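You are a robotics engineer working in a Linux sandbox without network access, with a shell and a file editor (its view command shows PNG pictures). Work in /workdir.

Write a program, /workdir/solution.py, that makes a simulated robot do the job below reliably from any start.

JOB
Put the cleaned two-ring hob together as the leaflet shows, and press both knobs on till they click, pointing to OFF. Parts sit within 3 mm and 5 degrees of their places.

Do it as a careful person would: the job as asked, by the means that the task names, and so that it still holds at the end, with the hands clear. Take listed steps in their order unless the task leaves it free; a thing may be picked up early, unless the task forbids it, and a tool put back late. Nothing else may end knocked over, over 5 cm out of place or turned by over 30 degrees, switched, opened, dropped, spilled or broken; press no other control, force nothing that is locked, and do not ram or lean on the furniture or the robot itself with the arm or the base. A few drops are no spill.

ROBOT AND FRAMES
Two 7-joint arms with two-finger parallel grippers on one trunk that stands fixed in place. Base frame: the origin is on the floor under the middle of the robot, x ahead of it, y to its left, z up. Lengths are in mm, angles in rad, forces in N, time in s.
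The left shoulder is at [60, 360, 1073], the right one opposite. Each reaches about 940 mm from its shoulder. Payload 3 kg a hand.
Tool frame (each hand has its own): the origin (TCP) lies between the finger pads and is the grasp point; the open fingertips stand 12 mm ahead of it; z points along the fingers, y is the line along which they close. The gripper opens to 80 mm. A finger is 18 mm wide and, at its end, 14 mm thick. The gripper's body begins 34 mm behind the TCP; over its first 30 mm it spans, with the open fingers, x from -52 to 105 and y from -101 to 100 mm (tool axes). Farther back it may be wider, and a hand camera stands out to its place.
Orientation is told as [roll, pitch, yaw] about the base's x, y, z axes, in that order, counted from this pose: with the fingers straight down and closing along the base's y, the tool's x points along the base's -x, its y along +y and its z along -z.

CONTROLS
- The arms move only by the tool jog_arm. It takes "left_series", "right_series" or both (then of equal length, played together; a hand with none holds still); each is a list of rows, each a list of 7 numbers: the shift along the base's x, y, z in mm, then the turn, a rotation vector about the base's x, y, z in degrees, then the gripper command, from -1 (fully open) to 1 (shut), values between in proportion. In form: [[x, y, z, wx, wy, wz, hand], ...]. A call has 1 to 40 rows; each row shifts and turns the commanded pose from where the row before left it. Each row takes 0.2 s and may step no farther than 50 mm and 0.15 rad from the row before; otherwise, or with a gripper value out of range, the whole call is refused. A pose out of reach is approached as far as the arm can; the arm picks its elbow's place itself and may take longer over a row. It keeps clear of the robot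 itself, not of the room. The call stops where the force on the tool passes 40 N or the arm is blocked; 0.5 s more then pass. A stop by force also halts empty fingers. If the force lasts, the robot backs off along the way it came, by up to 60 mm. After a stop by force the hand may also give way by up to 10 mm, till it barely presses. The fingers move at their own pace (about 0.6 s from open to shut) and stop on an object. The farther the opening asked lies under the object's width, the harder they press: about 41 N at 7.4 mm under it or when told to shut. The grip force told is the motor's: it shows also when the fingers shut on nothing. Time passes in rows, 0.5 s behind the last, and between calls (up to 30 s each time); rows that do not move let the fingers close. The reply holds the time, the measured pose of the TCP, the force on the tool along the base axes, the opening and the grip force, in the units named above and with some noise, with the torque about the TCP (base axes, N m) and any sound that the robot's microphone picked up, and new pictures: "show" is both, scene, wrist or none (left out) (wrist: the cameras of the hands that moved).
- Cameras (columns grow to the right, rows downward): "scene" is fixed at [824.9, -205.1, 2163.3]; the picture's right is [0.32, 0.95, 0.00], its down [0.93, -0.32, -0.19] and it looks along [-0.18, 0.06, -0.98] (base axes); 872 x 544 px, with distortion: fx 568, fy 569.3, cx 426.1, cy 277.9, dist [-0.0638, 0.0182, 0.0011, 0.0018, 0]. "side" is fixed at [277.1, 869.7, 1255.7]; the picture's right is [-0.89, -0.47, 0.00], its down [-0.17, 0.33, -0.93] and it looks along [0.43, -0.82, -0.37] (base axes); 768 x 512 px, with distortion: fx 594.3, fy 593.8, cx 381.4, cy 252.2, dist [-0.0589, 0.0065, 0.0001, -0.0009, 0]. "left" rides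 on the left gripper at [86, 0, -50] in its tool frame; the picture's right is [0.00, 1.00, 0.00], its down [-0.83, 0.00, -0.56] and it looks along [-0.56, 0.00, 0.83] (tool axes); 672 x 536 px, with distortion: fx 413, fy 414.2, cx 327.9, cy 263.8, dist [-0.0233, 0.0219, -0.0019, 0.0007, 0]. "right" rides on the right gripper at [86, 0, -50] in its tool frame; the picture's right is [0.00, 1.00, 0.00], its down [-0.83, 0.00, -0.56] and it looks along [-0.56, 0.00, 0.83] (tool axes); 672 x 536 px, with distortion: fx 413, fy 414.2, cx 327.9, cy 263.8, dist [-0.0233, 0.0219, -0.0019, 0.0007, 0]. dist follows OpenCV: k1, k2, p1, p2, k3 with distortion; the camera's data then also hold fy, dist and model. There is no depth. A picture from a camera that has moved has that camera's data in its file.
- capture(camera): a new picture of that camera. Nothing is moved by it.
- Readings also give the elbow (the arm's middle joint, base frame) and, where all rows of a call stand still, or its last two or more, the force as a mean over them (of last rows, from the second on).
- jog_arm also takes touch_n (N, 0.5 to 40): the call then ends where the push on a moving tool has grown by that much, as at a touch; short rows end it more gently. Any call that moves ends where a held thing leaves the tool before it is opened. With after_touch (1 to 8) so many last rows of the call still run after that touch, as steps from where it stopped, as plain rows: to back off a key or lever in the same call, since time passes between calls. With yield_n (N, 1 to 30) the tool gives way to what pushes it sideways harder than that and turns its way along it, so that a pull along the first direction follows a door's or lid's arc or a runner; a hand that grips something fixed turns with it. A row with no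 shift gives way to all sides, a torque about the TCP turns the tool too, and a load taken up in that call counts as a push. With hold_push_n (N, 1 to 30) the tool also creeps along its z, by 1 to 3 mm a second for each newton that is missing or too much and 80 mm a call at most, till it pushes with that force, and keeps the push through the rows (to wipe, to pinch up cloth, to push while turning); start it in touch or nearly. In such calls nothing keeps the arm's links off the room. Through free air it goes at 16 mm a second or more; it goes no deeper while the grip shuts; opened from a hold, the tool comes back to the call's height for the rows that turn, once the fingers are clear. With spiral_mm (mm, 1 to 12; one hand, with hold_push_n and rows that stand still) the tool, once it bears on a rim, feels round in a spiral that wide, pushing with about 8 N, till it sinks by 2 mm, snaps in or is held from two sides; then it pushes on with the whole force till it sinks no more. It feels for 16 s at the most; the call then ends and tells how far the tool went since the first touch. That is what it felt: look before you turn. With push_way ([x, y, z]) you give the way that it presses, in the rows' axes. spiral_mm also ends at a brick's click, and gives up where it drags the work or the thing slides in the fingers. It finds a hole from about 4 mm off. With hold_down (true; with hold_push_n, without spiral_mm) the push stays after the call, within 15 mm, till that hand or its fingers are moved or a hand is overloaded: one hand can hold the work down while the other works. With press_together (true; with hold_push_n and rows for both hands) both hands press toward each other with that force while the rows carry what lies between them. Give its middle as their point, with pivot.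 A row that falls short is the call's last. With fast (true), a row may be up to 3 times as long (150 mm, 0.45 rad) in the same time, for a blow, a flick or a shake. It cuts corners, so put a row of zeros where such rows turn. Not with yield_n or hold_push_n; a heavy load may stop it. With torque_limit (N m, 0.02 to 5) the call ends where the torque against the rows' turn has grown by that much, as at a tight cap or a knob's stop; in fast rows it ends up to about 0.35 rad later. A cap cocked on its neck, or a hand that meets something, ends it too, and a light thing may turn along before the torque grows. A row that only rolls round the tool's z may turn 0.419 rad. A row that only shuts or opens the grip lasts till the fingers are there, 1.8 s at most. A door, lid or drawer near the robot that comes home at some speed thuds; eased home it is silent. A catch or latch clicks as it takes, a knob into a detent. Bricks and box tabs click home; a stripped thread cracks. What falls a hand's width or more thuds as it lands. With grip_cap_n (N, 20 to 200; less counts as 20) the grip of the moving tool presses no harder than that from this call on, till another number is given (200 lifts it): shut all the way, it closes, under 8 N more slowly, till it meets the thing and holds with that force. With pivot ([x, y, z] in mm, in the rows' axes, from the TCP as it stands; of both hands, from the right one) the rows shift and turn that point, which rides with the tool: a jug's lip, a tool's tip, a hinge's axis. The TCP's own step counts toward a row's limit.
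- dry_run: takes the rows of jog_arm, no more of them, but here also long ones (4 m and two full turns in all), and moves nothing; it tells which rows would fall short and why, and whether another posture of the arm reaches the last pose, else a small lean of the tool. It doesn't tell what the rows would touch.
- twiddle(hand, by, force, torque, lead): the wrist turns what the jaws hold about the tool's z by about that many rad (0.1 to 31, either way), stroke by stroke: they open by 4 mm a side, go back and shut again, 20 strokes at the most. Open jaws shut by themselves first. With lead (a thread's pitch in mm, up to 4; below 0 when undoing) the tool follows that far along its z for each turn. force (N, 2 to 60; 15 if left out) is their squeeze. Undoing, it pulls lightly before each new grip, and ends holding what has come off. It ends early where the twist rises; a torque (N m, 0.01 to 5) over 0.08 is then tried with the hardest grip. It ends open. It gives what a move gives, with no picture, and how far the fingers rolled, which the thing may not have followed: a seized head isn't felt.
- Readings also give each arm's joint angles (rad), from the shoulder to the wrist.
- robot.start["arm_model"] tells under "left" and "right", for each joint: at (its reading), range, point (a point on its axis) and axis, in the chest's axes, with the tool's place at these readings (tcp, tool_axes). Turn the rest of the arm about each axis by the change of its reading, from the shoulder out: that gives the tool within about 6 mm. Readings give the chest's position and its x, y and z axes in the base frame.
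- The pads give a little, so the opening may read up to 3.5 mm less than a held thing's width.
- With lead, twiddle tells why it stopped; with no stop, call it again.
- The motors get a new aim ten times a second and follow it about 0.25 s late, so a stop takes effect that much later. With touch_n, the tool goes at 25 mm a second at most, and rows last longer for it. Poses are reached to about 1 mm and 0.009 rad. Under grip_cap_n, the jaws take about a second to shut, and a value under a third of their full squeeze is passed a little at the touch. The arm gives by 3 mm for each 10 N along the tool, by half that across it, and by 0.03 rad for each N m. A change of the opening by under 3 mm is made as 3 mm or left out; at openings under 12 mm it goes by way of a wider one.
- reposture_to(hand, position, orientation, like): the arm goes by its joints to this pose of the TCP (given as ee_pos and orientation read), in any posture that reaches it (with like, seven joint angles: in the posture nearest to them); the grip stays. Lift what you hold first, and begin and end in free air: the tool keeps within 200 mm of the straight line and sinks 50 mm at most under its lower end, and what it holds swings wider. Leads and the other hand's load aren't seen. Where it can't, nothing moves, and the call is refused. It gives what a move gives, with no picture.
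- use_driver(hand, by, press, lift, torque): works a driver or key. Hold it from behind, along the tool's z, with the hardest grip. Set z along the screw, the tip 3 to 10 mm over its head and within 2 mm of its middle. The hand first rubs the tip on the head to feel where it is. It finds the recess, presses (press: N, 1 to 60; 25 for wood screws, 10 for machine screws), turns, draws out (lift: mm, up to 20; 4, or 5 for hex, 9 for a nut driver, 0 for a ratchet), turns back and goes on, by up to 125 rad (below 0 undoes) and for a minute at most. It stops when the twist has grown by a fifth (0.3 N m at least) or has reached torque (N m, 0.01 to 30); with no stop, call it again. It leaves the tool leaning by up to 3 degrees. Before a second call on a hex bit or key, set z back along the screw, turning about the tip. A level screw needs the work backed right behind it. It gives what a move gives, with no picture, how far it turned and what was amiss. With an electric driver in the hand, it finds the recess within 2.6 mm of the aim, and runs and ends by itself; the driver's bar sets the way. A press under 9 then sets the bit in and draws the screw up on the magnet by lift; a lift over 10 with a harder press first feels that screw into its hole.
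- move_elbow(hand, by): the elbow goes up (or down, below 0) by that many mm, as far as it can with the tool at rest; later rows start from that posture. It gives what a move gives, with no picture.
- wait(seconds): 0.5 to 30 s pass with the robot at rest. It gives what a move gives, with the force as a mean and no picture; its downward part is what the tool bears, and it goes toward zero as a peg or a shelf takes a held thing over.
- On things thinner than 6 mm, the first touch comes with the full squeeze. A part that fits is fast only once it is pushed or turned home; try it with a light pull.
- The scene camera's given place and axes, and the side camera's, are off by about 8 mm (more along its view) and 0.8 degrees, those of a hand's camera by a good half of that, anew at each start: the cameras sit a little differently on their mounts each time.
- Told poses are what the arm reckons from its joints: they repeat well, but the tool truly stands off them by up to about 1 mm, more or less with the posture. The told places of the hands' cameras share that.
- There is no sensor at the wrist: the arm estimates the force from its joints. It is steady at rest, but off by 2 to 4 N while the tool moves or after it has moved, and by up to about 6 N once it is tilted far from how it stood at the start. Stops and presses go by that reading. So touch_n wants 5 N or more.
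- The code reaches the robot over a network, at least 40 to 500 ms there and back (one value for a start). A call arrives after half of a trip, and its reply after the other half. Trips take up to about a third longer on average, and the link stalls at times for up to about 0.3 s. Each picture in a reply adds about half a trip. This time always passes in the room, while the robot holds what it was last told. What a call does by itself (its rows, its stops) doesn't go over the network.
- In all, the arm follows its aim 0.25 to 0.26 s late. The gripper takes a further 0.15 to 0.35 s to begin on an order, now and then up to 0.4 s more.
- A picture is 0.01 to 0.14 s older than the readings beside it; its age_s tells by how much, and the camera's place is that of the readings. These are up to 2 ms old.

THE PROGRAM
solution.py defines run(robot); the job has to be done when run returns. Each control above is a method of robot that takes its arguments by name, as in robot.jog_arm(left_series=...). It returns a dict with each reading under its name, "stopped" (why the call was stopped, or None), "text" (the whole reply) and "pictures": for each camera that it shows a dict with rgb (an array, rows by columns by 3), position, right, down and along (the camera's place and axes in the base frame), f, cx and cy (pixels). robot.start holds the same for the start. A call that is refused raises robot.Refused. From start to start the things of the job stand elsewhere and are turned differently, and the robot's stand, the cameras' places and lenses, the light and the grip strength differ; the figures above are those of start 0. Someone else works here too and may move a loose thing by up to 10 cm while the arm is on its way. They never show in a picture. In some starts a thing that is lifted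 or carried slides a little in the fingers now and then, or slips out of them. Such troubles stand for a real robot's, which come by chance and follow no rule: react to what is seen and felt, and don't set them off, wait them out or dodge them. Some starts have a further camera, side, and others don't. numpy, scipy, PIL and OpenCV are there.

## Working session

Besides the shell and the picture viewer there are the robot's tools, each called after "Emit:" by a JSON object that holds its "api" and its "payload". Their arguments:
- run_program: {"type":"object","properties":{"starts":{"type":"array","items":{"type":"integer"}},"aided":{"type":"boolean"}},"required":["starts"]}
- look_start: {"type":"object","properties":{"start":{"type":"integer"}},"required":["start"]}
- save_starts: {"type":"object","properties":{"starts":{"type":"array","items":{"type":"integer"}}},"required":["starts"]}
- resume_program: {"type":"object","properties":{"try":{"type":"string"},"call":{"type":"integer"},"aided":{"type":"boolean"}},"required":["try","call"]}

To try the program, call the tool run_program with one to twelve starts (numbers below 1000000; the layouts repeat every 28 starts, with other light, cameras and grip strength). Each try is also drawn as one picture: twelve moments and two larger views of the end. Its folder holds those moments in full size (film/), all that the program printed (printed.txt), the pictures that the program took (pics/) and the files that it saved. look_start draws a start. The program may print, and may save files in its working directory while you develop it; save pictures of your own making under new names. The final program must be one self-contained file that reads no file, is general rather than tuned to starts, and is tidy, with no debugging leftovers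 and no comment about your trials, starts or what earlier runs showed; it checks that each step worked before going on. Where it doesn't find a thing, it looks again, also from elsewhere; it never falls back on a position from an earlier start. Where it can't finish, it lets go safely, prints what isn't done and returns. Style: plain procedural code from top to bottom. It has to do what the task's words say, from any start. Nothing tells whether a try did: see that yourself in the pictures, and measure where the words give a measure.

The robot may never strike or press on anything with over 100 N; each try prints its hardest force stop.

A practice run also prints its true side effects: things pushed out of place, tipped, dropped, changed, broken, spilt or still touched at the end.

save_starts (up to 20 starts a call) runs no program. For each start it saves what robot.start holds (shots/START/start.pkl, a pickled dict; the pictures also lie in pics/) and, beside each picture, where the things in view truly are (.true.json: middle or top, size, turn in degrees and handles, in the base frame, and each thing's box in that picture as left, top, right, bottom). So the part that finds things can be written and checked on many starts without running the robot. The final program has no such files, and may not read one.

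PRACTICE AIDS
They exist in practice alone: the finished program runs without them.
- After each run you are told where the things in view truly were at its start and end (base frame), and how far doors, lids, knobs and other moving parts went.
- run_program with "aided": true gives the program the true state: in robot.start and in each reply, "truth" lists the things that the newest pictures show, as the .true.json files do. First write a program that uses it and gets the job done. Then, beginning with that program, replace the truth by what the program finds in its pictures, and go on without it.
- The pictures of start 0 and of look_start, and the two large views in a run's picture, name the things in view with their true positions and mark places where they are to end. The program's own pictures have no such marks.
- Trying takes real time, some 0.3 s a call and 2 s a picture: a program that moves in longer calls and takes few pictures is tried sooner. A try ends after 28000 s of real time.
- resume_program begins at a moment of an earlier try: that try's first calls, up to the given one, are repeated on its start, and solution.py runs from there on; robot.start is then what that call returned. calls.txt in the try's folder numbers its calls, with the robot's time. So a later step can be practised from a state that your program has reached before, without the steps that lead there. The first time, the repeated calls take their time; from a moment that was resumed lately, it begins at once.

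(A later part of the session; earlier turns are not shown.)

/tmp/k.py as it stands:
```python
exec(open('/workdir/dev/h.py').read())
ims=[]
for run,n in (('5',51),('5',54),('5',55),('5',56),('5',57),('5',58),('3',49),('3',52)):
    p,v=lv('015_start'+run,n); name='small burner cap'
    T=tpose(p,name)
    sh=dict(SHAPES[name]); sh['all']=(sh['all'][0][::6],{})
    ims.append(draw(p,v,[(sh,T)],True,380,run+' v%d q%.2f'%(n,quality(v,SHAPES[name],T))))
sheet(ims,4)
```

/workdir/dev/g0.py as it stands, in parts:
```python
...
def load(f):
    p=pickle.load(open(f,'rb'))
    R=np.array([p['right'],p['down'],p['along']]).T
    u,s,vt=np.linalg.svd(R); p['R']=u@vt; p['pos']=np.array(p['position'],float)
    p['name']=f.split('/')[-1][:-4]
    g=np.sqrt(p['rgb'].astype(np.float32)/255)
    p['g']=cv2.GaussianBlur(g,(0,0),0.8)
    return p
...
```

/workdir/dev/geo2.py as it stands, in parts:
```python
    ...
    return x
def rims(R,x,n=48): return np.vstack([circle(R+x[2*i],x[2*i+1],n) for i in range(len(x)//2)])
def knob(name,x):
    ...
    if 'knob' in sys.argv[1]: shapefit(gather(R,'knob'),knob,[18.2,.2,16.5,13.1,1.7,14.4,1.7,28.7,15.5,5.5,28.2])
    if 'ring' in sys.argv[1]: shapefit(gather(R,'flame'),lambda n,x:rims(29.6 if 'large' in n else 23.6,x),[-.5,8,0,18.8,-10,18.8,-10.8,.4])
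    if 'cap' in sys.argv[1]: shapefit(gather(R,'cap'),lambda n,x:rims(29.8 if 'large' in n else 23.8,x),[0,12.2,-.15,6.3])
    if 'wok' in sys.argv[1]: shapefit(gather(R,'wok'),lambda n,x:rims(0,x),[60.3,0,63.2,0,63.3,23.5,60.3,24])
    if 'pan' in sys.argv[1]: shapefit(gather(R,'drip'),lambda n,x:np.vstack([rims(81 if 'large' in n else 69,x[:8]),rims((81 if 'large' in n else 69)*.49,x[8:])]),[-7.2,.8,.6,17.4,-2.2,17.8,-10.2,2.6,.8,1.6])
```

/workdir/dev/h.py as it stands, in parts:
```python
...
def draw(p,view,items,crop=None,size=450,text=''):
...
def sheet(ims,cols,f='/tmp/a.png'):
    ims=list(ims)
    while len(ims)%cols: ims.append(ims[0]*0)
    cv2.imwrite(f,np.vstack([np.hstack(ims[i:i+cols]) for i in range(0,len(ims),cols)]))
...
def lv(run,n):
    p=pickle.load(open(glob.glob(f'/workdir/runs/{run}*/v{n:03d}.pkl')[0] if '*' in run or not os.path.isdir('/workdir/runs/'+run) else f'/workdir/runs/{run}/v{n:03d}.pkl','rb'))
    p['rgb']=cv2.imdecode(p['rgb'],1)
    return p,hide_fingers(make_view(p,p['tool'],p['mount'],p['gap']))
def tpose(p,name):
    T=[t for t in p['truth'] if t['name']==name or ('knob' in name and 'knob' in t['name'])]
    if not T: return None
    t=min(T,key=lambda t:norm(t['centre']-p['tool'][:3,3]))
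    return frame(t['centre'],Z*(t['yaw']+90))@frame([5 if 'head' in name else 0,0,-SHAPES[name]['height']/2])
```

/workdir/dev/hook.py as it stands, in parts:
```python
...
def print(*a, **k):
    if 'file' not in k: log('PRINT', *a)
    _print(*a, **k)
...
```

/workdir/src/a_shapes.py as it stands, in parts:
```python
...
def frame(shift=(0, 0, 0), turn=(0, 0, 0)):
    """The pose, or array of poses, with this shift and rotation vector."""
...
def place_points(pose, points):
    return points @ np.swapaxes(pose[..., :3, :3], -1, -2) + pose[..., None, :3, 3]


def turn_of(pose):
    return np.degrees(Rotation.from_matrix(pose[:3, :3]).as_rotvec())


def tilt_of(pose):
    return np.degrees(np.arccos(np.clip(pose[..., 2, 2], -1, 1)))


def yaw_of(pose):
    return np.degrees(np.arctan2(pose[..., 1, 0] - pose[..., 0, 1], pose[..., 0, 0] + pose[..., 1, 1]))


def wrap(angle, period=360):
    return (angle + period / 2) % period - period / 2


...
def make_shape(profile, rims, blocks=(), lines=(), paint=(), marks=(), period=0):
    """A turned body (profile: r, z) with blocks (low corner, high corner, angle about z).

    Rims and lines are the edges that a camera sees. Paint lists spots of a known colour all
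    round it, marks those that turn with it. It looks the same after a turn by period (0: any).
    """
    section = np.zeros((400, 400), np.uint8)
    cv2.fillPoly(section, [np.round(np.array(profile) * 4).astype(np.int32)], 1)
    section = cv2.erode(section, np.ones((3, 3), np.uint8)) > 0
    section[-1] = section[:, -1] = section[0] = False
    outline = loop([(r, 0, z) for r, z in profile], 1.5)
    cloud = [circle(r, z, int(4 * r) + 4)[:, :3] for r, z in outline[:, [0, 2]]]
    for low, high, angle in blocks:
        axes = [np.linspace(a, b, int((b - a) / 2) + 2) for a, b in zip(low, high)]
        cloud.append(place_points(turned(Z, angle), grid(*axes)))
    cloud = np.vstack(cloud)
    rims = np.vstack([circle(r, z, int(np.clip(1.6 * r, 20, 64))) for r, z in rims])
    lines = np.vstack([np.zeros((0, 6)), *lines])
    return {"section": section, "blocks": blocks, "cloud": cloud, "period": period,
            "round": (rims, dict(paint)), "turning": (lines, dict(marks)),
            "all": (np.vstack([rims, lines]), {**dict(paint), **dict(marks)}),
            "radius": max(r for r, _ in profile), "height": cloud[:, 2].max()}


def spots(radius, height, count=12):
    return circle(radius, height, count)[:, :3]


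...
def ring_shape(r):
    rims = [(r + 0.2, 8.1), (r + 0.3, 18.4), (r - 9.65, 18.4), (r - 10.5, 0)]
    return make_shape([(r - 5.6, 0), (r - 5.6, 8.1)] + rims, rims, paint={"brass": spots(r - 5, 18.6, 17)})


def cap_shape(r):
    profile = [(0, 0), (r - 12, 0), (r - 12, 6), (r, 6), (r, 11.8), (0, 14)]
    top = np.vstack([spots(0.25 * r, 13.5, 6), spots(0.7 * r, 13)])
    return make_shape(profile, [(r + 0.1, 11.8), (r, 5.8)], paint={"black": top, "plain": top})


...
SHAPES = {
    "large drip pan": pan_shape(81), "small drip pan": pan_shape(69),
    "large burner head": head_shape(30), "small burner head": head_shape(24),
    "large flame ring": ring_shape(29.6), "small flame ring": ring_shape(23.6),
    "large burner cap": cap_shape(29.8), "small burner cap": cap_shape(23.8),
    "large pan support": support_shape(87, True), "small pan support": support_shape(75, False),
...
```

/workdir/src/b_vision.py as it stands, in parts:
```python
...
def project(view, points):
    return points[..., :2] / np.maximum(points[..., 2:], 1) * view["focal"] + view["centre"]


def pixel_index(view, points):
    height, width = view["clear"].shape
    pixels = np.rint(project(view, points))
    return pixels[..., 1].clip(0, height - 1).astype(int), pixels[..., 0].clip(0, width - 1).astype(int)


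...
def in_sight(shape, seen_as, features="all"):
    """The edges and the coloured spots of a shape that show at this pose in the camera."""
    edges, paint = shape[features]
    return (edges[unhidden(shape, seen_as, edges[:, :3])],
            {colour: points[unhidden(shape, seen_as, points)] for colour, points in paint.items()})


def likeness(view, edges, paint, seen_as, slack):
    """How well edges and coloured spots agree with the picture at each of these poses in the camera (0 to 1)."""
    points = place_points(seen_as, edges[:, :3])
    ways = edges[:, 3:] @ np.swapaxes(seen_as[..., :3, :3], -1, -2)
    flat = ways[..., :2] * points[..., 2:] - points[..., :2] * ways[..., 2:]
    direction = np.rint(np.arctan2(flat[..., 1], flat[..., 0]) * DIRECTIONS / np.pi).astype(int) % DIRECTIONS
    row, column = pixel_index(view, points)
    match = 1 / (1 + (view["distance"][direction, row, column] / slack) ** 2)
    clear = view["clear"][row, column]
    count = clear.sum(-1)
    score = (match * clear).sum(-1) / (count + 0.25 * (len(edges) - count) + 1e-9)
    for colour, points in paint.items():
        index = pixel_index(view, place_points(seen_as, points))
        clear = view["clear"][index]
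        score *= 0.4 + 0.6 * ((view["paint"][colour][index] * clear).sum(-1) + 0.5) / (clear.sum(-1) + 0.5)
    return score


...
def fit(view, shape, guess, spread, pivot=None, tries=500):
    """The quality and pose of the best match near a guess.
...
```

View /tmp/a.png

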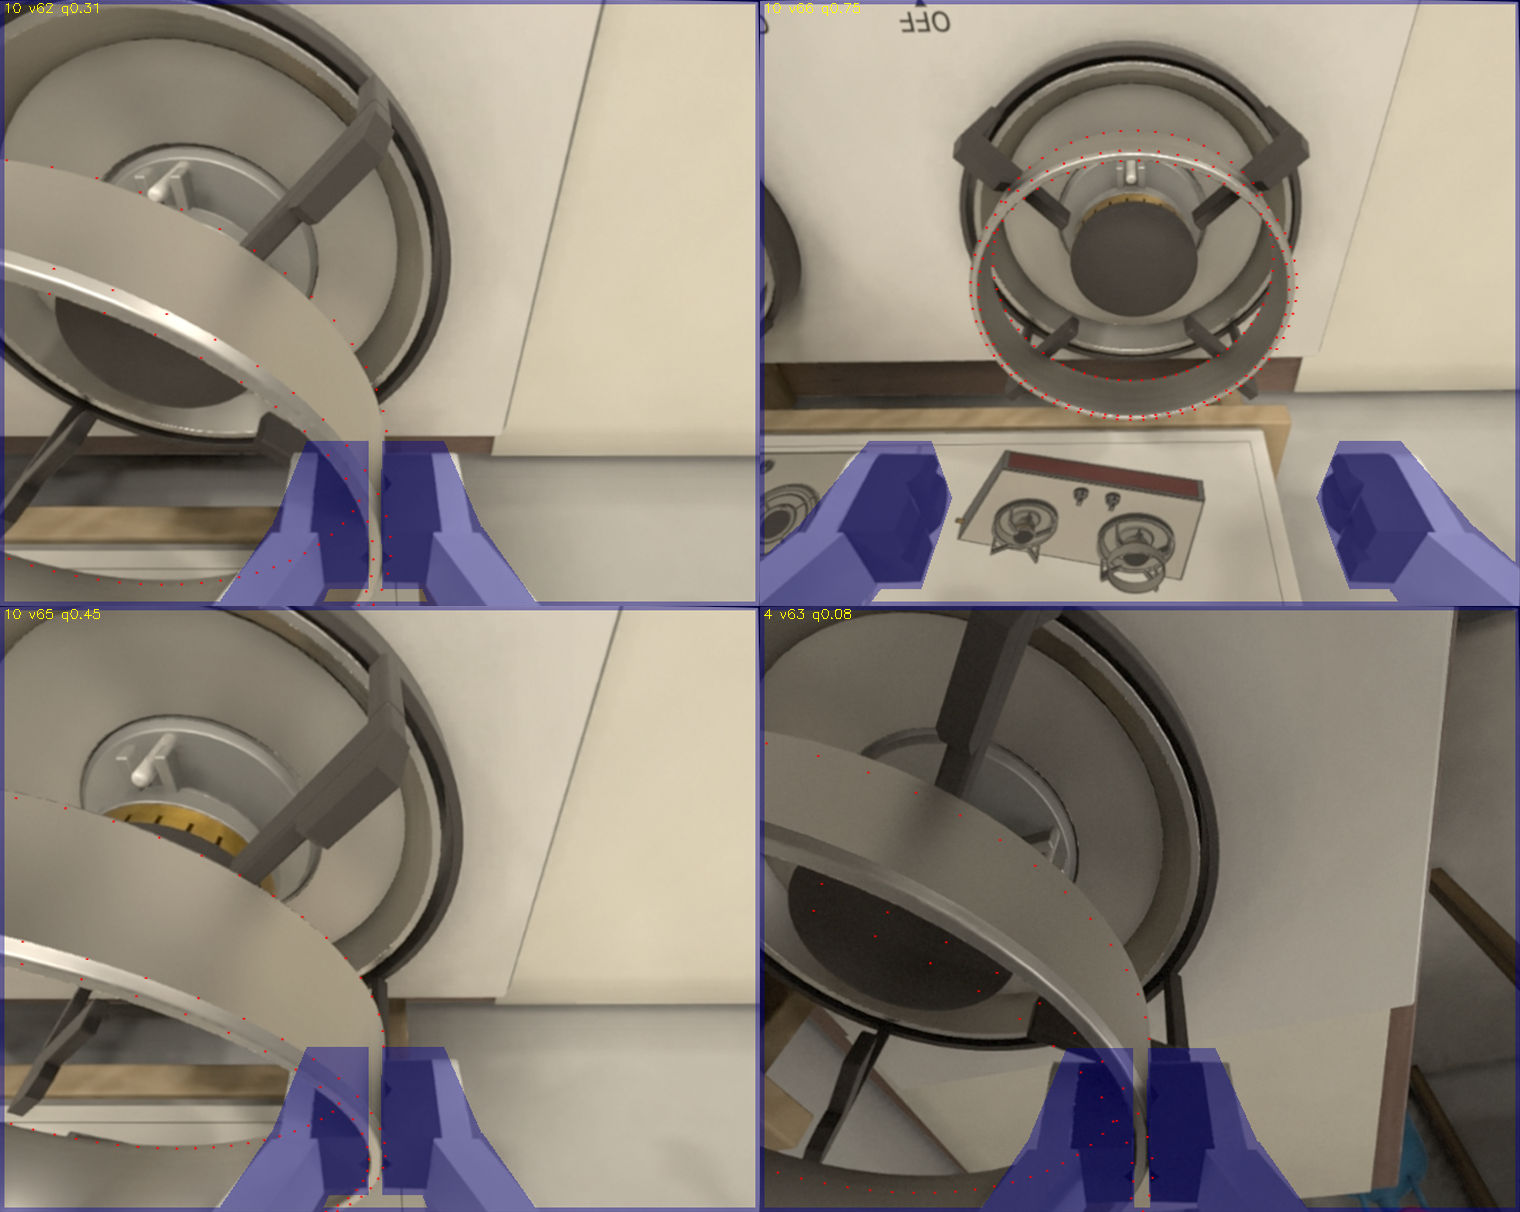

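View /workdir/start0/pics/000_scene.png

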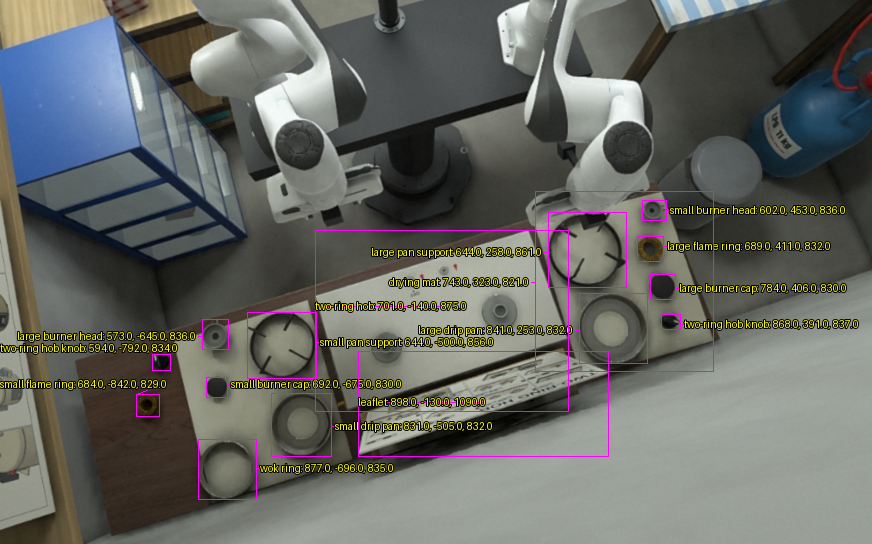

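```bash
cd /workdir && export OMP_NUM_THREADS=1 && sed -i 's/^    T=tpose(p,name)$/    T=tpose(p,name) if not p["held"] else p["tool"]@inv(p["held"][2])/; s/,(.3.,49),(.3.,52))/,("1",47),("1",46))/' /tmp/k.py && python /tmp/k.py; python - <<'E'
import json,numpy as np,cv2
c=json.load(open('/workdir/start0/pics/000_scene.json'))
K=np.array([[c['f'],0,c['cx']],[0,c['fy'],c['cy']],[0,0,1]]); R=np.array([c['right'],c['down'],c['along']]).T
for u,z in (((660,192),820),((718,340),820),((75,360),820),((108,535),820),((320,286),820),((689,411),0),((650,249),840),((147,405),838)):
    if z==0: continue
    n=cv2.undistortPoints(np.array([[u]],float),K,np.array(c['dist']))[0,0]; d=R@np.r_[n,1]; p=np.array(c['position']); print(u,(p+d*(z-p[2])/d[2]).round())
E
python - <<'E'
import json,glob,numpy as np
A=[]
for f in glob.glob('/workdir/shots/*/pics/*scene*.true.json'):
    T=json.load(open(f)); T=T if isinstance(T,list) else T.get('things',T)
    h=[t for t in T if t['name']=='two-ring hob'][0]['centre']
    for t in T:
        if any(k in t['name'] for k in ('pan','burner','ring','knob')) and t['name']!='two-ring hob': A.append([t['centre'][0]-729,t['centre'][1]-h[1]-10,t['size'][0]/2,h[1]])
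A=np.array(A); print(len(A),'x',(A[:,0]-A[:,2]).min(),(A[:,0]+A[:,2]).max(),'y',(A[:,1]-A[:,2]).min(),(A[:,1]+A[:,2]).max())
E
```

```text
(660, 192) [558. 505. 820.]
(718, 340) [944. 492. 820.]
(75, 360) [ 494. -985.  820.]
(108, 535) [  906. -1000.   820.]
(320, 286) [ 513. -369.  820.]
(650, 249) [687. 413. 840.]
(147, 405) [ 655. -832.  838.]
364 x -210.0 218.5 y -755.0 632.0
```

View /tmp/a.png

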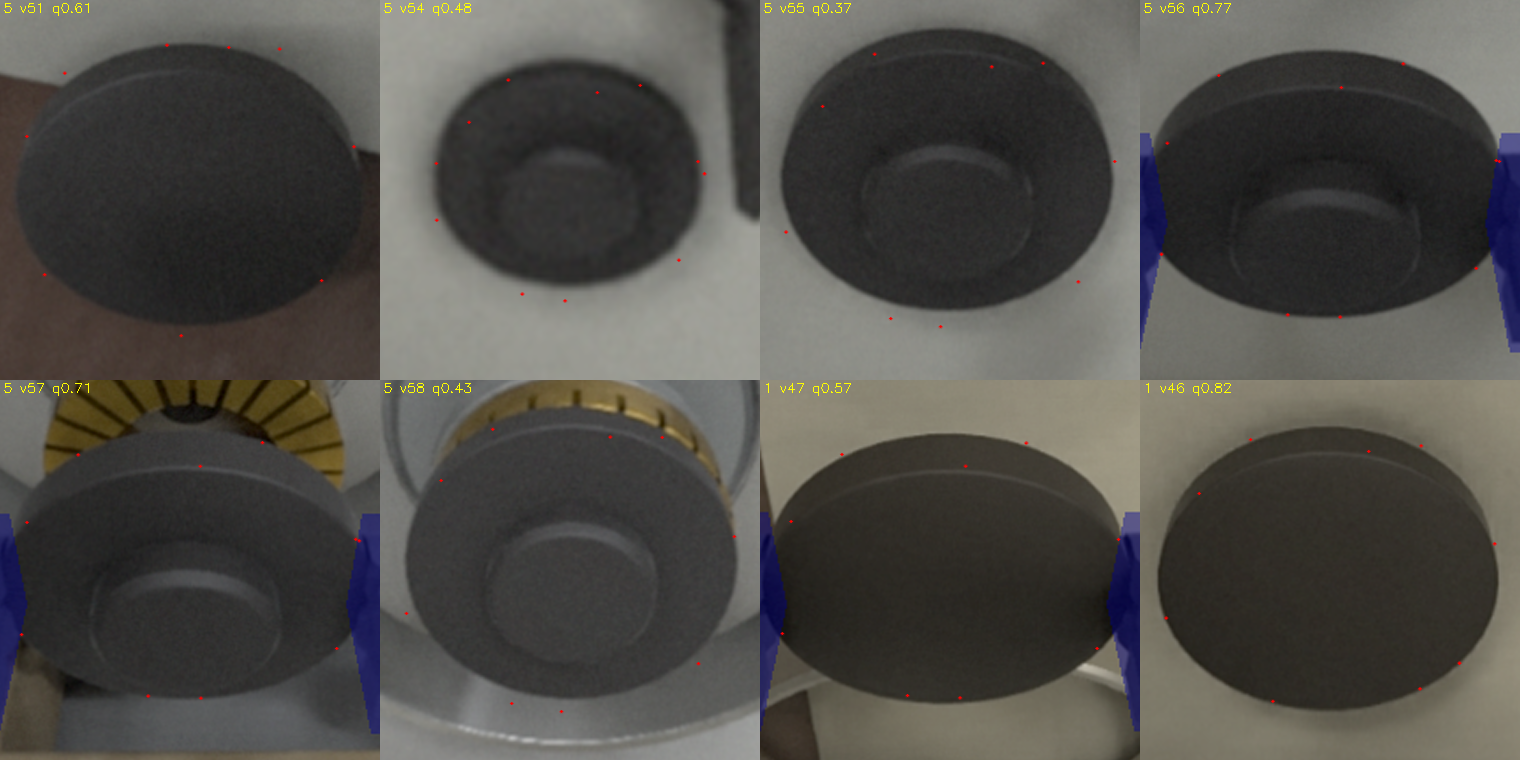

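```bash
cd /workdir && export OMP_NUM_THREADS=1 && cp -r src /tmp/src_015 && python - <<'E'
s=open('src/a_shapes.py').read()
s=s.replace('''    rims = [(r + 0.2, 8.1), (r + 0.3, 18.4), (r - 9.65, 18.4), (r - 10.5, 0)]
    return make_shape([(r - 5.6, 0), (r - 5.6, 8.1)] + rims, rims, paint={"brass": spots(r - 5, 18.6, 17)})''','''    rims = [(r + 0.2, 8.1), (r + 0.3, 18.4), (r - 9.65, 18.4), (r - 10.5, 0), (r - 5.6, 0)]
    brass = np.vstack([spots(r - 5, 18.6, 17), spots(r - 0.3, 11, 13), spots(r - 8, 0, 17)])
    return make_shape([(r - 5.6, 8.1)] + rims, rims, paint={"brass": brass})''')
s=s.replace('''[(r + 0.1, 11.8), (r, 5.8)], paint''','''[(r + 0.1, 11.8), (r, 5.8), (r - 12.5, 0)], paint''')
s=s.replace('np.clip(1.6 * r, 20, 64)','np.clip(1.6 * r, 20, 90)')
open('src/a_shapes.py','w').write(s)
s=open('src/b_vision.py').read()
s=s.replace('''    match = 1 / (1 + (view["distance"][direction, row, column] / slack) ** 2)
''','''    slack = np.maximum(slack, 0.4 * view["focal"][0] / np.maximum(points[..., 2], 40))
    match = 1 / (1 + (view["distance"][direction, row, column] / slack) ** 2)
''')
open('src/b_vision.py','w').write(s)
s=open('src/c_find.py').read()
s+='''

def fit_held(view, shape, holds, spin):
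    """The quality and pose of a part in the hand, which is likely to sit as in one of holds still."""
    tool, size, matches = view["tool"], 30 / (shape["radius"] + 30), []
    edges, paint = shape["all"]
    pixels = project(view, place_points(view["eye"] @ tool @ inv(holds[0]), edges[:, :3]))
    shape = dict(shape, all=(edges[(abs(pixels - view["centre"]) < view["centre"]).all(1)], paint))
    near, far = (1.5, 0.7, 2, 4 * size, 6 * size, spin), (4, 2, 4, 6, 8, 2 * spin)
    for slide, pitch, spread in ((0, 0, near), (4, 0, near), (4, 0, far), (4, 20, far), (4, -20, far)):
        if spread is far and max(matches, key=lambda match: match[0])[0] > 0.5:
            break
        for hold in holds:
            score, pose = fit(view, shape, tool @ frame(-slide * Z, pitch * Y) @ inv(hold), spread, tool)
            change = inv(tool) @ pose @ hold
            matches.append((score - 0.01 * norm(change[:3, 3]) - 0.01 * norm(turn_of(change)), pose))
    return max(matches, key=lambda match: match[0])
'''
open('src/c_find.py','w').write(s)
E
cat > dev/t_hold.py <<'E'
exec(open('/workdir/dev/h.py').read())
import collections
st=collections.defaultdict(list); ims=[]
parts=sys.argv[1].split(',')
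for r in sys.argv[2:]:
  for d in sorted(glob.glob(f'/workdir/runs/{r}*')):
    run=d.split('/')[-1]; hold=None; prev=None; k=0
    for f in sorted(glob.glob(d+'/v*.pkl')):
        p=pickle.load(open(f,'rb')); n=int(f[-7:-4])
        if not p['held'] or not p['truth'] or p['gap']<.6: prev=None; continue
        name=p['held'][1]
        if not any(a in name for a in parts): continue
        p,v=lv(run,n); T=[t for t in p['truth'] if t['name']==name or ('knob' in name and 'knob' in t['name'])]
        if not T: continue
        t=min(T,key=lambda t:norm(t['centre']-p['tool'][:3,3])); sh=SHAPES[name]
        if norm(t['centre']-p['tool'][:3,3])>110 or t['tilt']>100: continue
        if prev!=name: holds=[p['held'][2],inv(p['poses'][name])@frame(-40*Z)@p['tool']]; k=0
        else: holds=[hold]
        k+=1
        if k>4: continue
        prev=name
        s,P=fit_held(v,sh,holds,4 if 'head' in name else 1); hold=inv(P)@p['tool']
        c=(P@frame((-5 if 'head' in name else 0,0,sh['height']/2)))[:3,3]-t['centre']; c=p['tool'][:3,:3].T@c
        dt=tilt_of(P)-t['tilt']; dy=wrap(yaw_of(P)-t['yaw']-90,sh['period']) if sh['period'] else 0
        st[name.split(' ',1)[1]].append([s,*c,dt,dy])
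        if s<.45 or abs(c[:2]).max()>1.8 or abs(c[2])>2.5 or abs(dt)>2.5 or abs(dy)>3:
            print(run,n,name,'q%.2f'%s,c,'tilt %.1f true %d dyaw %.1f'%(tilt_of(P),t['tilt'],dy)); ims.append(draw(p,v,[(sh,P)],False,400,run[2:]+' v%d %.2f'%(n,s)))
for k,v in st.items():
    v=np.array(v); print(k,len(v),'med',np.median(v,0),'p10q %.2f'%np.percentile(v[:,0],10),'p90',np.percentile(abs(v[:,1:]),90,axis=0),'max',abs(v[:,1:]).max(0))
if ims: sheet(ims[:16],4,'/tmp/%s.png'%parts[0])
E
(python dev/t_hold.py drip,head,support 015 012 > /tmp/h.txt 2>&1 &) ; python dev/t_hold.py ring,cap,knob 015 012; sleep 5; cat /tmp/h.txt
```

```text
015_start10 64 wok ring q0.63 [ 2.24 -0.47 -2.24] tilt 17.2 true 17 dyaw 0.0
015_start10 70 wok ring q0.72 [-0.05  0.68  2.6 ] tilt 32.4 true 30 dyaw 0.0
015_start3 61 wok ring q0.73 [ 1.81  0.15 -2.  ] tilt 0.3 true 0 dyaw 0.0
015_start3 62 wok ring q0.72 [ 2.13  0.41 -0.9 ] tilt 0.5 true 0 dyaw 0.0
015_start4 64 wok ring q0.75 [ 1.95 -0.56 -1.41] tilt 0.3 true 0 dyaw 0.0
015_start5 72 left knob q0.83 [-0.98 -0.49  1.23] tilt 1.5 true 1 dyaw 4.3
015_start5 73 left knob q0.86 [-1.14  0.57  1.16] tilt 0.5 true 1 dyaw 4.7
015_start8 39 small flame ring q0.40 [ 3.58  0.52 -3.69] tilt 2.9 true 0 dyaw 0.0
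015_start8 40 small flame ring q0.54 [ 2.92  0.71 -4.18] tilt 2.9 true 6 dyaw 0.0
015_start8 41 small flame ring q0.53 [ 5.01 -0.44 -6.36] tilt 8.1 true 13 dyaw 0.0
015_start8 42 small flame ring q0.56 [ 4.5  -0.51 -6.15] tilt 8.0 true 13 dyaw 0.0
015_start9 40 large flame ring q0.40 [ 0.92 -0.68 -0.46] tilt 1.6 true 1 dyaw 0.0
015_start9 41 large flame ring q0.45 [ 1.31 -0.64 -1.31] tilt 1.4 true 2 dyaw 0.0
015_start9 42 large flame ring q0.43 [ 1.22 -0.75 -0.82] tilt 1.2 true 2 dyaw 0.0
015_start9 43 large flame ring q0.40 [ 1.3   0.13 -0.78] tilt 0.5 true 2 dyaw 0.0
012_start2 60 wok ring q0.73 [ 2.    0.09 -2.04] tilt 0.4 true 0 dyaw 0.0
012_start2 61 wok ring q0.74 [ 1.81  0.76 -0.93] tilt 0.5 true 1 dyaw 0.0
012_start27 64 left knob q0.75 [-0.68 -0.24  1.05] tilt 1.6 true 0 dyaw -5.2
012_start27 65 left knob q0.71 [-0.8  -0.57  0.51] tilt 1.1 true 0 dyaw -4.7
flame ring 55 med [ 0.67  0.02  0.   -0.26  0.26  0.  ] p10q 0.53 p90 [1.27 0.7  1.4  1.24 0.  ] max [5.01 0.86 6.36 5.01 0.  ]
burner cap 43 med [ 0.83 -0.12 -0.01  0.28  0.31  0.  ] p10q 0.76 p90 [0.62 0.85 0.99 0.63 0.  ] max [0.79 1.41 1.49 1.02 0.  ]
ring 28 med [ 0.72  1.05 -0.21 -1.08  0.23  0.  ] p10q 0.66 p90 [1.96 0.76 2.01 0.72 0.  ] max [2.24 1.05 2.6  2.42 0.  ]
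knob 60 med [ 0.79 -0.27 -0.08  0.25  0.42  0.04] p10q 0.68 p90 [1.06 0.91 1.21 1.24 1.04] max [1.41 1.25 1.8  2.46 5.23]
```

```bash
cd /workdir && export OMP_NUM_THREADS=1 && cat /tmp/h.txt; cat > /tmp/k.py <<'E'
exec(open('/workdir/dev/h.py').read())
ims=[]
for run,n in (('8',39),('9',40),('9',41),('1',36),('3',40),('6',39)):
    p,v=lv('015_start'+run,n); name=p['held'][1] if p['held'] else 'large flame ring'
    if 'ring' not in name: print(run,n,name); continue
    T=tpose(p,name); s,P=fit(v,SHAPES[name],T,(.5,.5,.5,.5,.5,.01))
    e,pt=in_sight(SHAPES[name],v['eye']@P); print(run,n,s,likeness(v,e,{},v['eye']@P,1.8),{c:v['paint'][c][pixel_index(v,place_points(v['eye']@P,q))] for c,q in pt.items()})
    im=draw(p,v,[(SHAPES[name],P)],True,520,run+' v%d q%.2f'%(n,s)); ims.append(im)
sheet(ims,3)
E
python /tmp/k.py
```

```text
8 39 0.38305986529773867 0.6645071292903715 {'brass': array([0.  , 0.  , 0.  , 0.47, 0.38, 0.27, 0.  , 0.  , 0.  , 0.  , 0.  , 0.  , 0.  , 0.  , 0.  , 0.  , 0.  , 1.  , 1.  , 1.  , 1.  , 1.  ], dtype=float32)}
9 40 0.3968838985356848 0.7254880102823217 {'brass': array([0.  , 0.18, 0.  , 0.24, 0.  , 0.  , 0.  , 0.  , 0.  , 0.  , 0.  , 0.  , 0.  , 0.36, 0.  , 0.  , 0.  , 1.  , 1.  , 1.  , 1.  ], dtype=float32)}
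9 41 0.4011564675967909 0.6182029481594156 {'brass': array([0.06, 0.06, 0.04, 0.06, 0.11, 0.07, 0.87, 1.  , 0.  , 1.  , 0.68, 0.  , 0.15, 0.03, 0.11, 0.  , 0.17, 1.  , 1.  , 1.  , 1.  ], dtype=float32)}
1 36 0.7243030961394241 0.724303089400407 {'brass': array([1., 1., 1., 1., 1., 1., 1., 1., 1., 1., 1., 1., 1., 1., 1., 1., 1., 1., 1., 1.], dtype=float32)}
3 40 0.0 0.0 {'brass': array([0., 0., 0., 0., 0., 0., 0., 0., 0., 0., 0., 0., 0., 0., 0., 0., 0., 0., 0., 0., 0., 0., 0., 0., 0., 0., 0., 0., 0.], dtype=float32)}
6 39 0.6867494863974114 0.7084372595024037 {'brass': array([0.95, 1.  , 1.  , 1.  , 1.  , 1.  , 1.  , 1.  , 1.  , 1.  , 1.  , 1.  , 1.  , 1.  , 1.  , 0.  , 1.  , 1.  , 1.  , 1.  ], dtype=float32)}Traceback (most recent call last):
  File "/tmp/k.py", line 9, in <module>
    sheet(ims,3)
    ~~~~~^^^^^^^
  File "<string>", line 30, in sheet
    return _nx.concatenate(arrs, 1, dtype=dtype, casting=casting)
           ~~~~~~~~~~~~~~~^^^^^^^^^^^^^^^^^^^^^^^^^^^^^^^^^^^^^^^
ValueError: all the input array dimensions except for the concatenation axis must match exactly, but along dimension 0, the array at index 0 has size 520 and the array at index 1 has size 414
```

View /tmp/a.png

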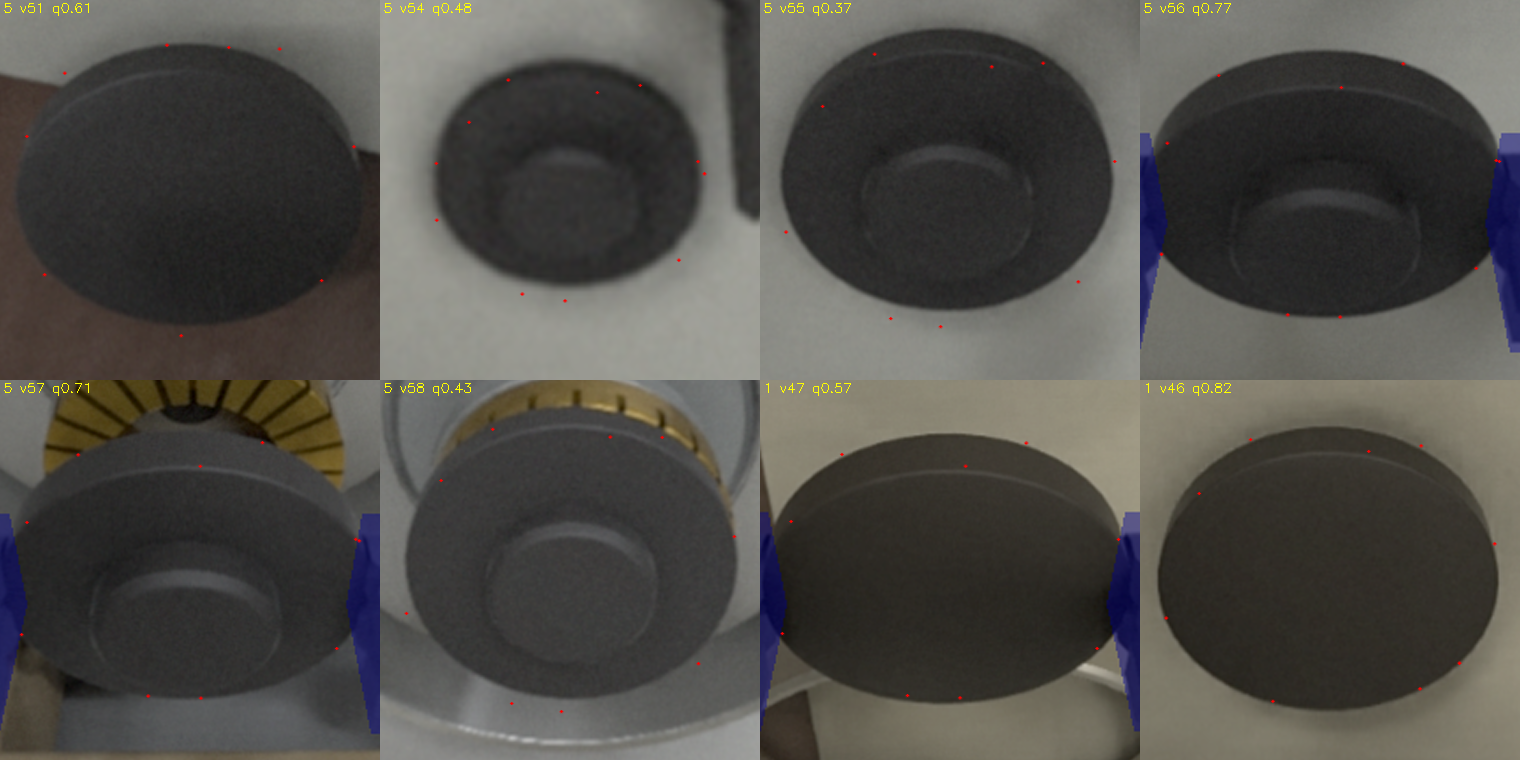

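```bash
cd /workdir && export OMP_NUM_THREADS=1 && python - <<'E'
s=open('dev/h.py').read()
s=s.replace("    ims=list(ims)\n","    ims=list(ims); H=max(i.shape[0] for i in ims); ims=[np.pad(i,((0,H-i.shape[0]),(0,0),(0,0))) for i in ims]\n")
open('dev/h.py','w').write(s)
s=open('src/a_shapes.py').read()
s=s.replace('''np.vstack([spots(r - 5, 18.6, 17), spots(r - 0.3, 11, 13), spots(r - 8, 0, 17)])''','''np.vstack([spots(r - 5, 17.7, 17), spots(r - 0.5, 10.5, 23), spots(r - 8, 0.7, 17)])''')
s=s.replace('''np.vstack([spots(0.25 * r, 13.5, 6), spots(0.7 * r, 13)])''','''np.vstack([spots(0.25 * r, 12.9, 6), spots(0.7 * r, 11.9)])''')
open('src/a_shapes.py','w').write(s)
s=open('dev/geo2.py').read()
s=s.replace("[-.5,8,0,18.8,-10,18.8,-10.8,.4]","[.2,8.1,.3,18.4,-9.65,18.4,-10.5,0,-5.6,0]").replace("[60.3,0,63.2,0,63.3,23.5,60.3,24]","[60.2,0,63.2,0,63.2,22.9,60.1,23.5]").replace("def rims(R,x,n=48)","def rims(R,x,n=90)")
open('dev/geo2.py','w').write(s)
E
cat /tmp/h.txt; (python dev/geo2.py wok 015 012 > /tmp/g.txt 2>&1 &); python dev/geo2.py ring 015; cat /tmp/g.txt; python dev/t_hold.py flame 015; python /tmp/k.py > /dev/null
```

```text
015_start0 29 large burner head q0.04 [-0.61 -3.57 38.73] tilt 4.1 true 0 dyaw 0.6
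015_start5 34 small burner head q0.62 [-1.85  0.19  1.09] tilt 1.4 true 1 dyaw 0.7
015_start7 43 small burner head q0.63 [ 0.15 -0.56  0.76] tilt 42.2 true 42 dyaw -7.9
012_start5 21 large drip pan q0.61 [-1.97 -0.69  2.  ] tilt 4.4 true 5 dyaw 0.0
drip pan 73 med [ 0.69 -0.05  0.08  0.13  0.16  0.  ] p10q 0.61 p90 [0.88 0.91 1.07 0.5  0.  ] max [1.97 1.68 2.   0.69 0.  ]
burner head 85 med [ 0.72 -0.1   0.   -0.26  0.36 -0.  ] p10q 0.66 p90 [0.96 0.74 1.19 0.85 0.98] max [ 1.85  3.57 38.73  4.1   7.91]
pan support 44 med [ 0.78 -0.39 -0.01  0.28  0.19  0.05] p10q 0.74 p90 [0.81 0.71 0.81 0.41 0.39] max [1.11 1.13 1.88 0.52 0.52]
70 views, px 0.33 
 [  0.2    8.1    0.3   18.4   -9.65  18.4  -10.5    0.    -5.6    0.  ] 
 [  0.21   8.4    0.29  18.44  -9.62  18.48 -10.55  -0.25  -5.31   1.27] 
 sd [0.03 0.09 0.02 0.08 0.02 0.08 0.05 0.1  0.14 0.19]
look [-0.1   0.11  0.05 -0.01 -0.04  0.  ] [0.34 0.41 0.38 0.15 0.15 0.  ]
hold [-0.1  -0.01 -0.04 -0.03 -0.08 -0.  ] [0.3  0.41 0.53 0.24 0.23 0.  ]
37 views, px 0.35 
 [60.2  0.  63.2  0.  63.2 22.9 60.1 23.5] 
 [60.27 -0.4  63.43  1.13 63.47 22.21 60.21 23.19] 
 sd [0.09 0.14 0.07 0.17 0.05 0.11 0.05 0.11]
look [ 0.03 -0.2   0.03 -0.08 -0.01 -0.  ] [0.45 0.42 0.51 0.16 0.17 0.  ]
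hold [ 0.17  0.02 -0.06 -0.05  0.05  0.  ] [0.41 0.35 0.61 0.17 0.17 0.  ]
flame ring 43 med [0.7  0.04 0.1  0.06 0.3  0.  ] p10q 0.64 p90 [0.67 0.63 0.98 0.73 0.  ] max [0.76 0.85 1.51 1.32 0.  ]
```

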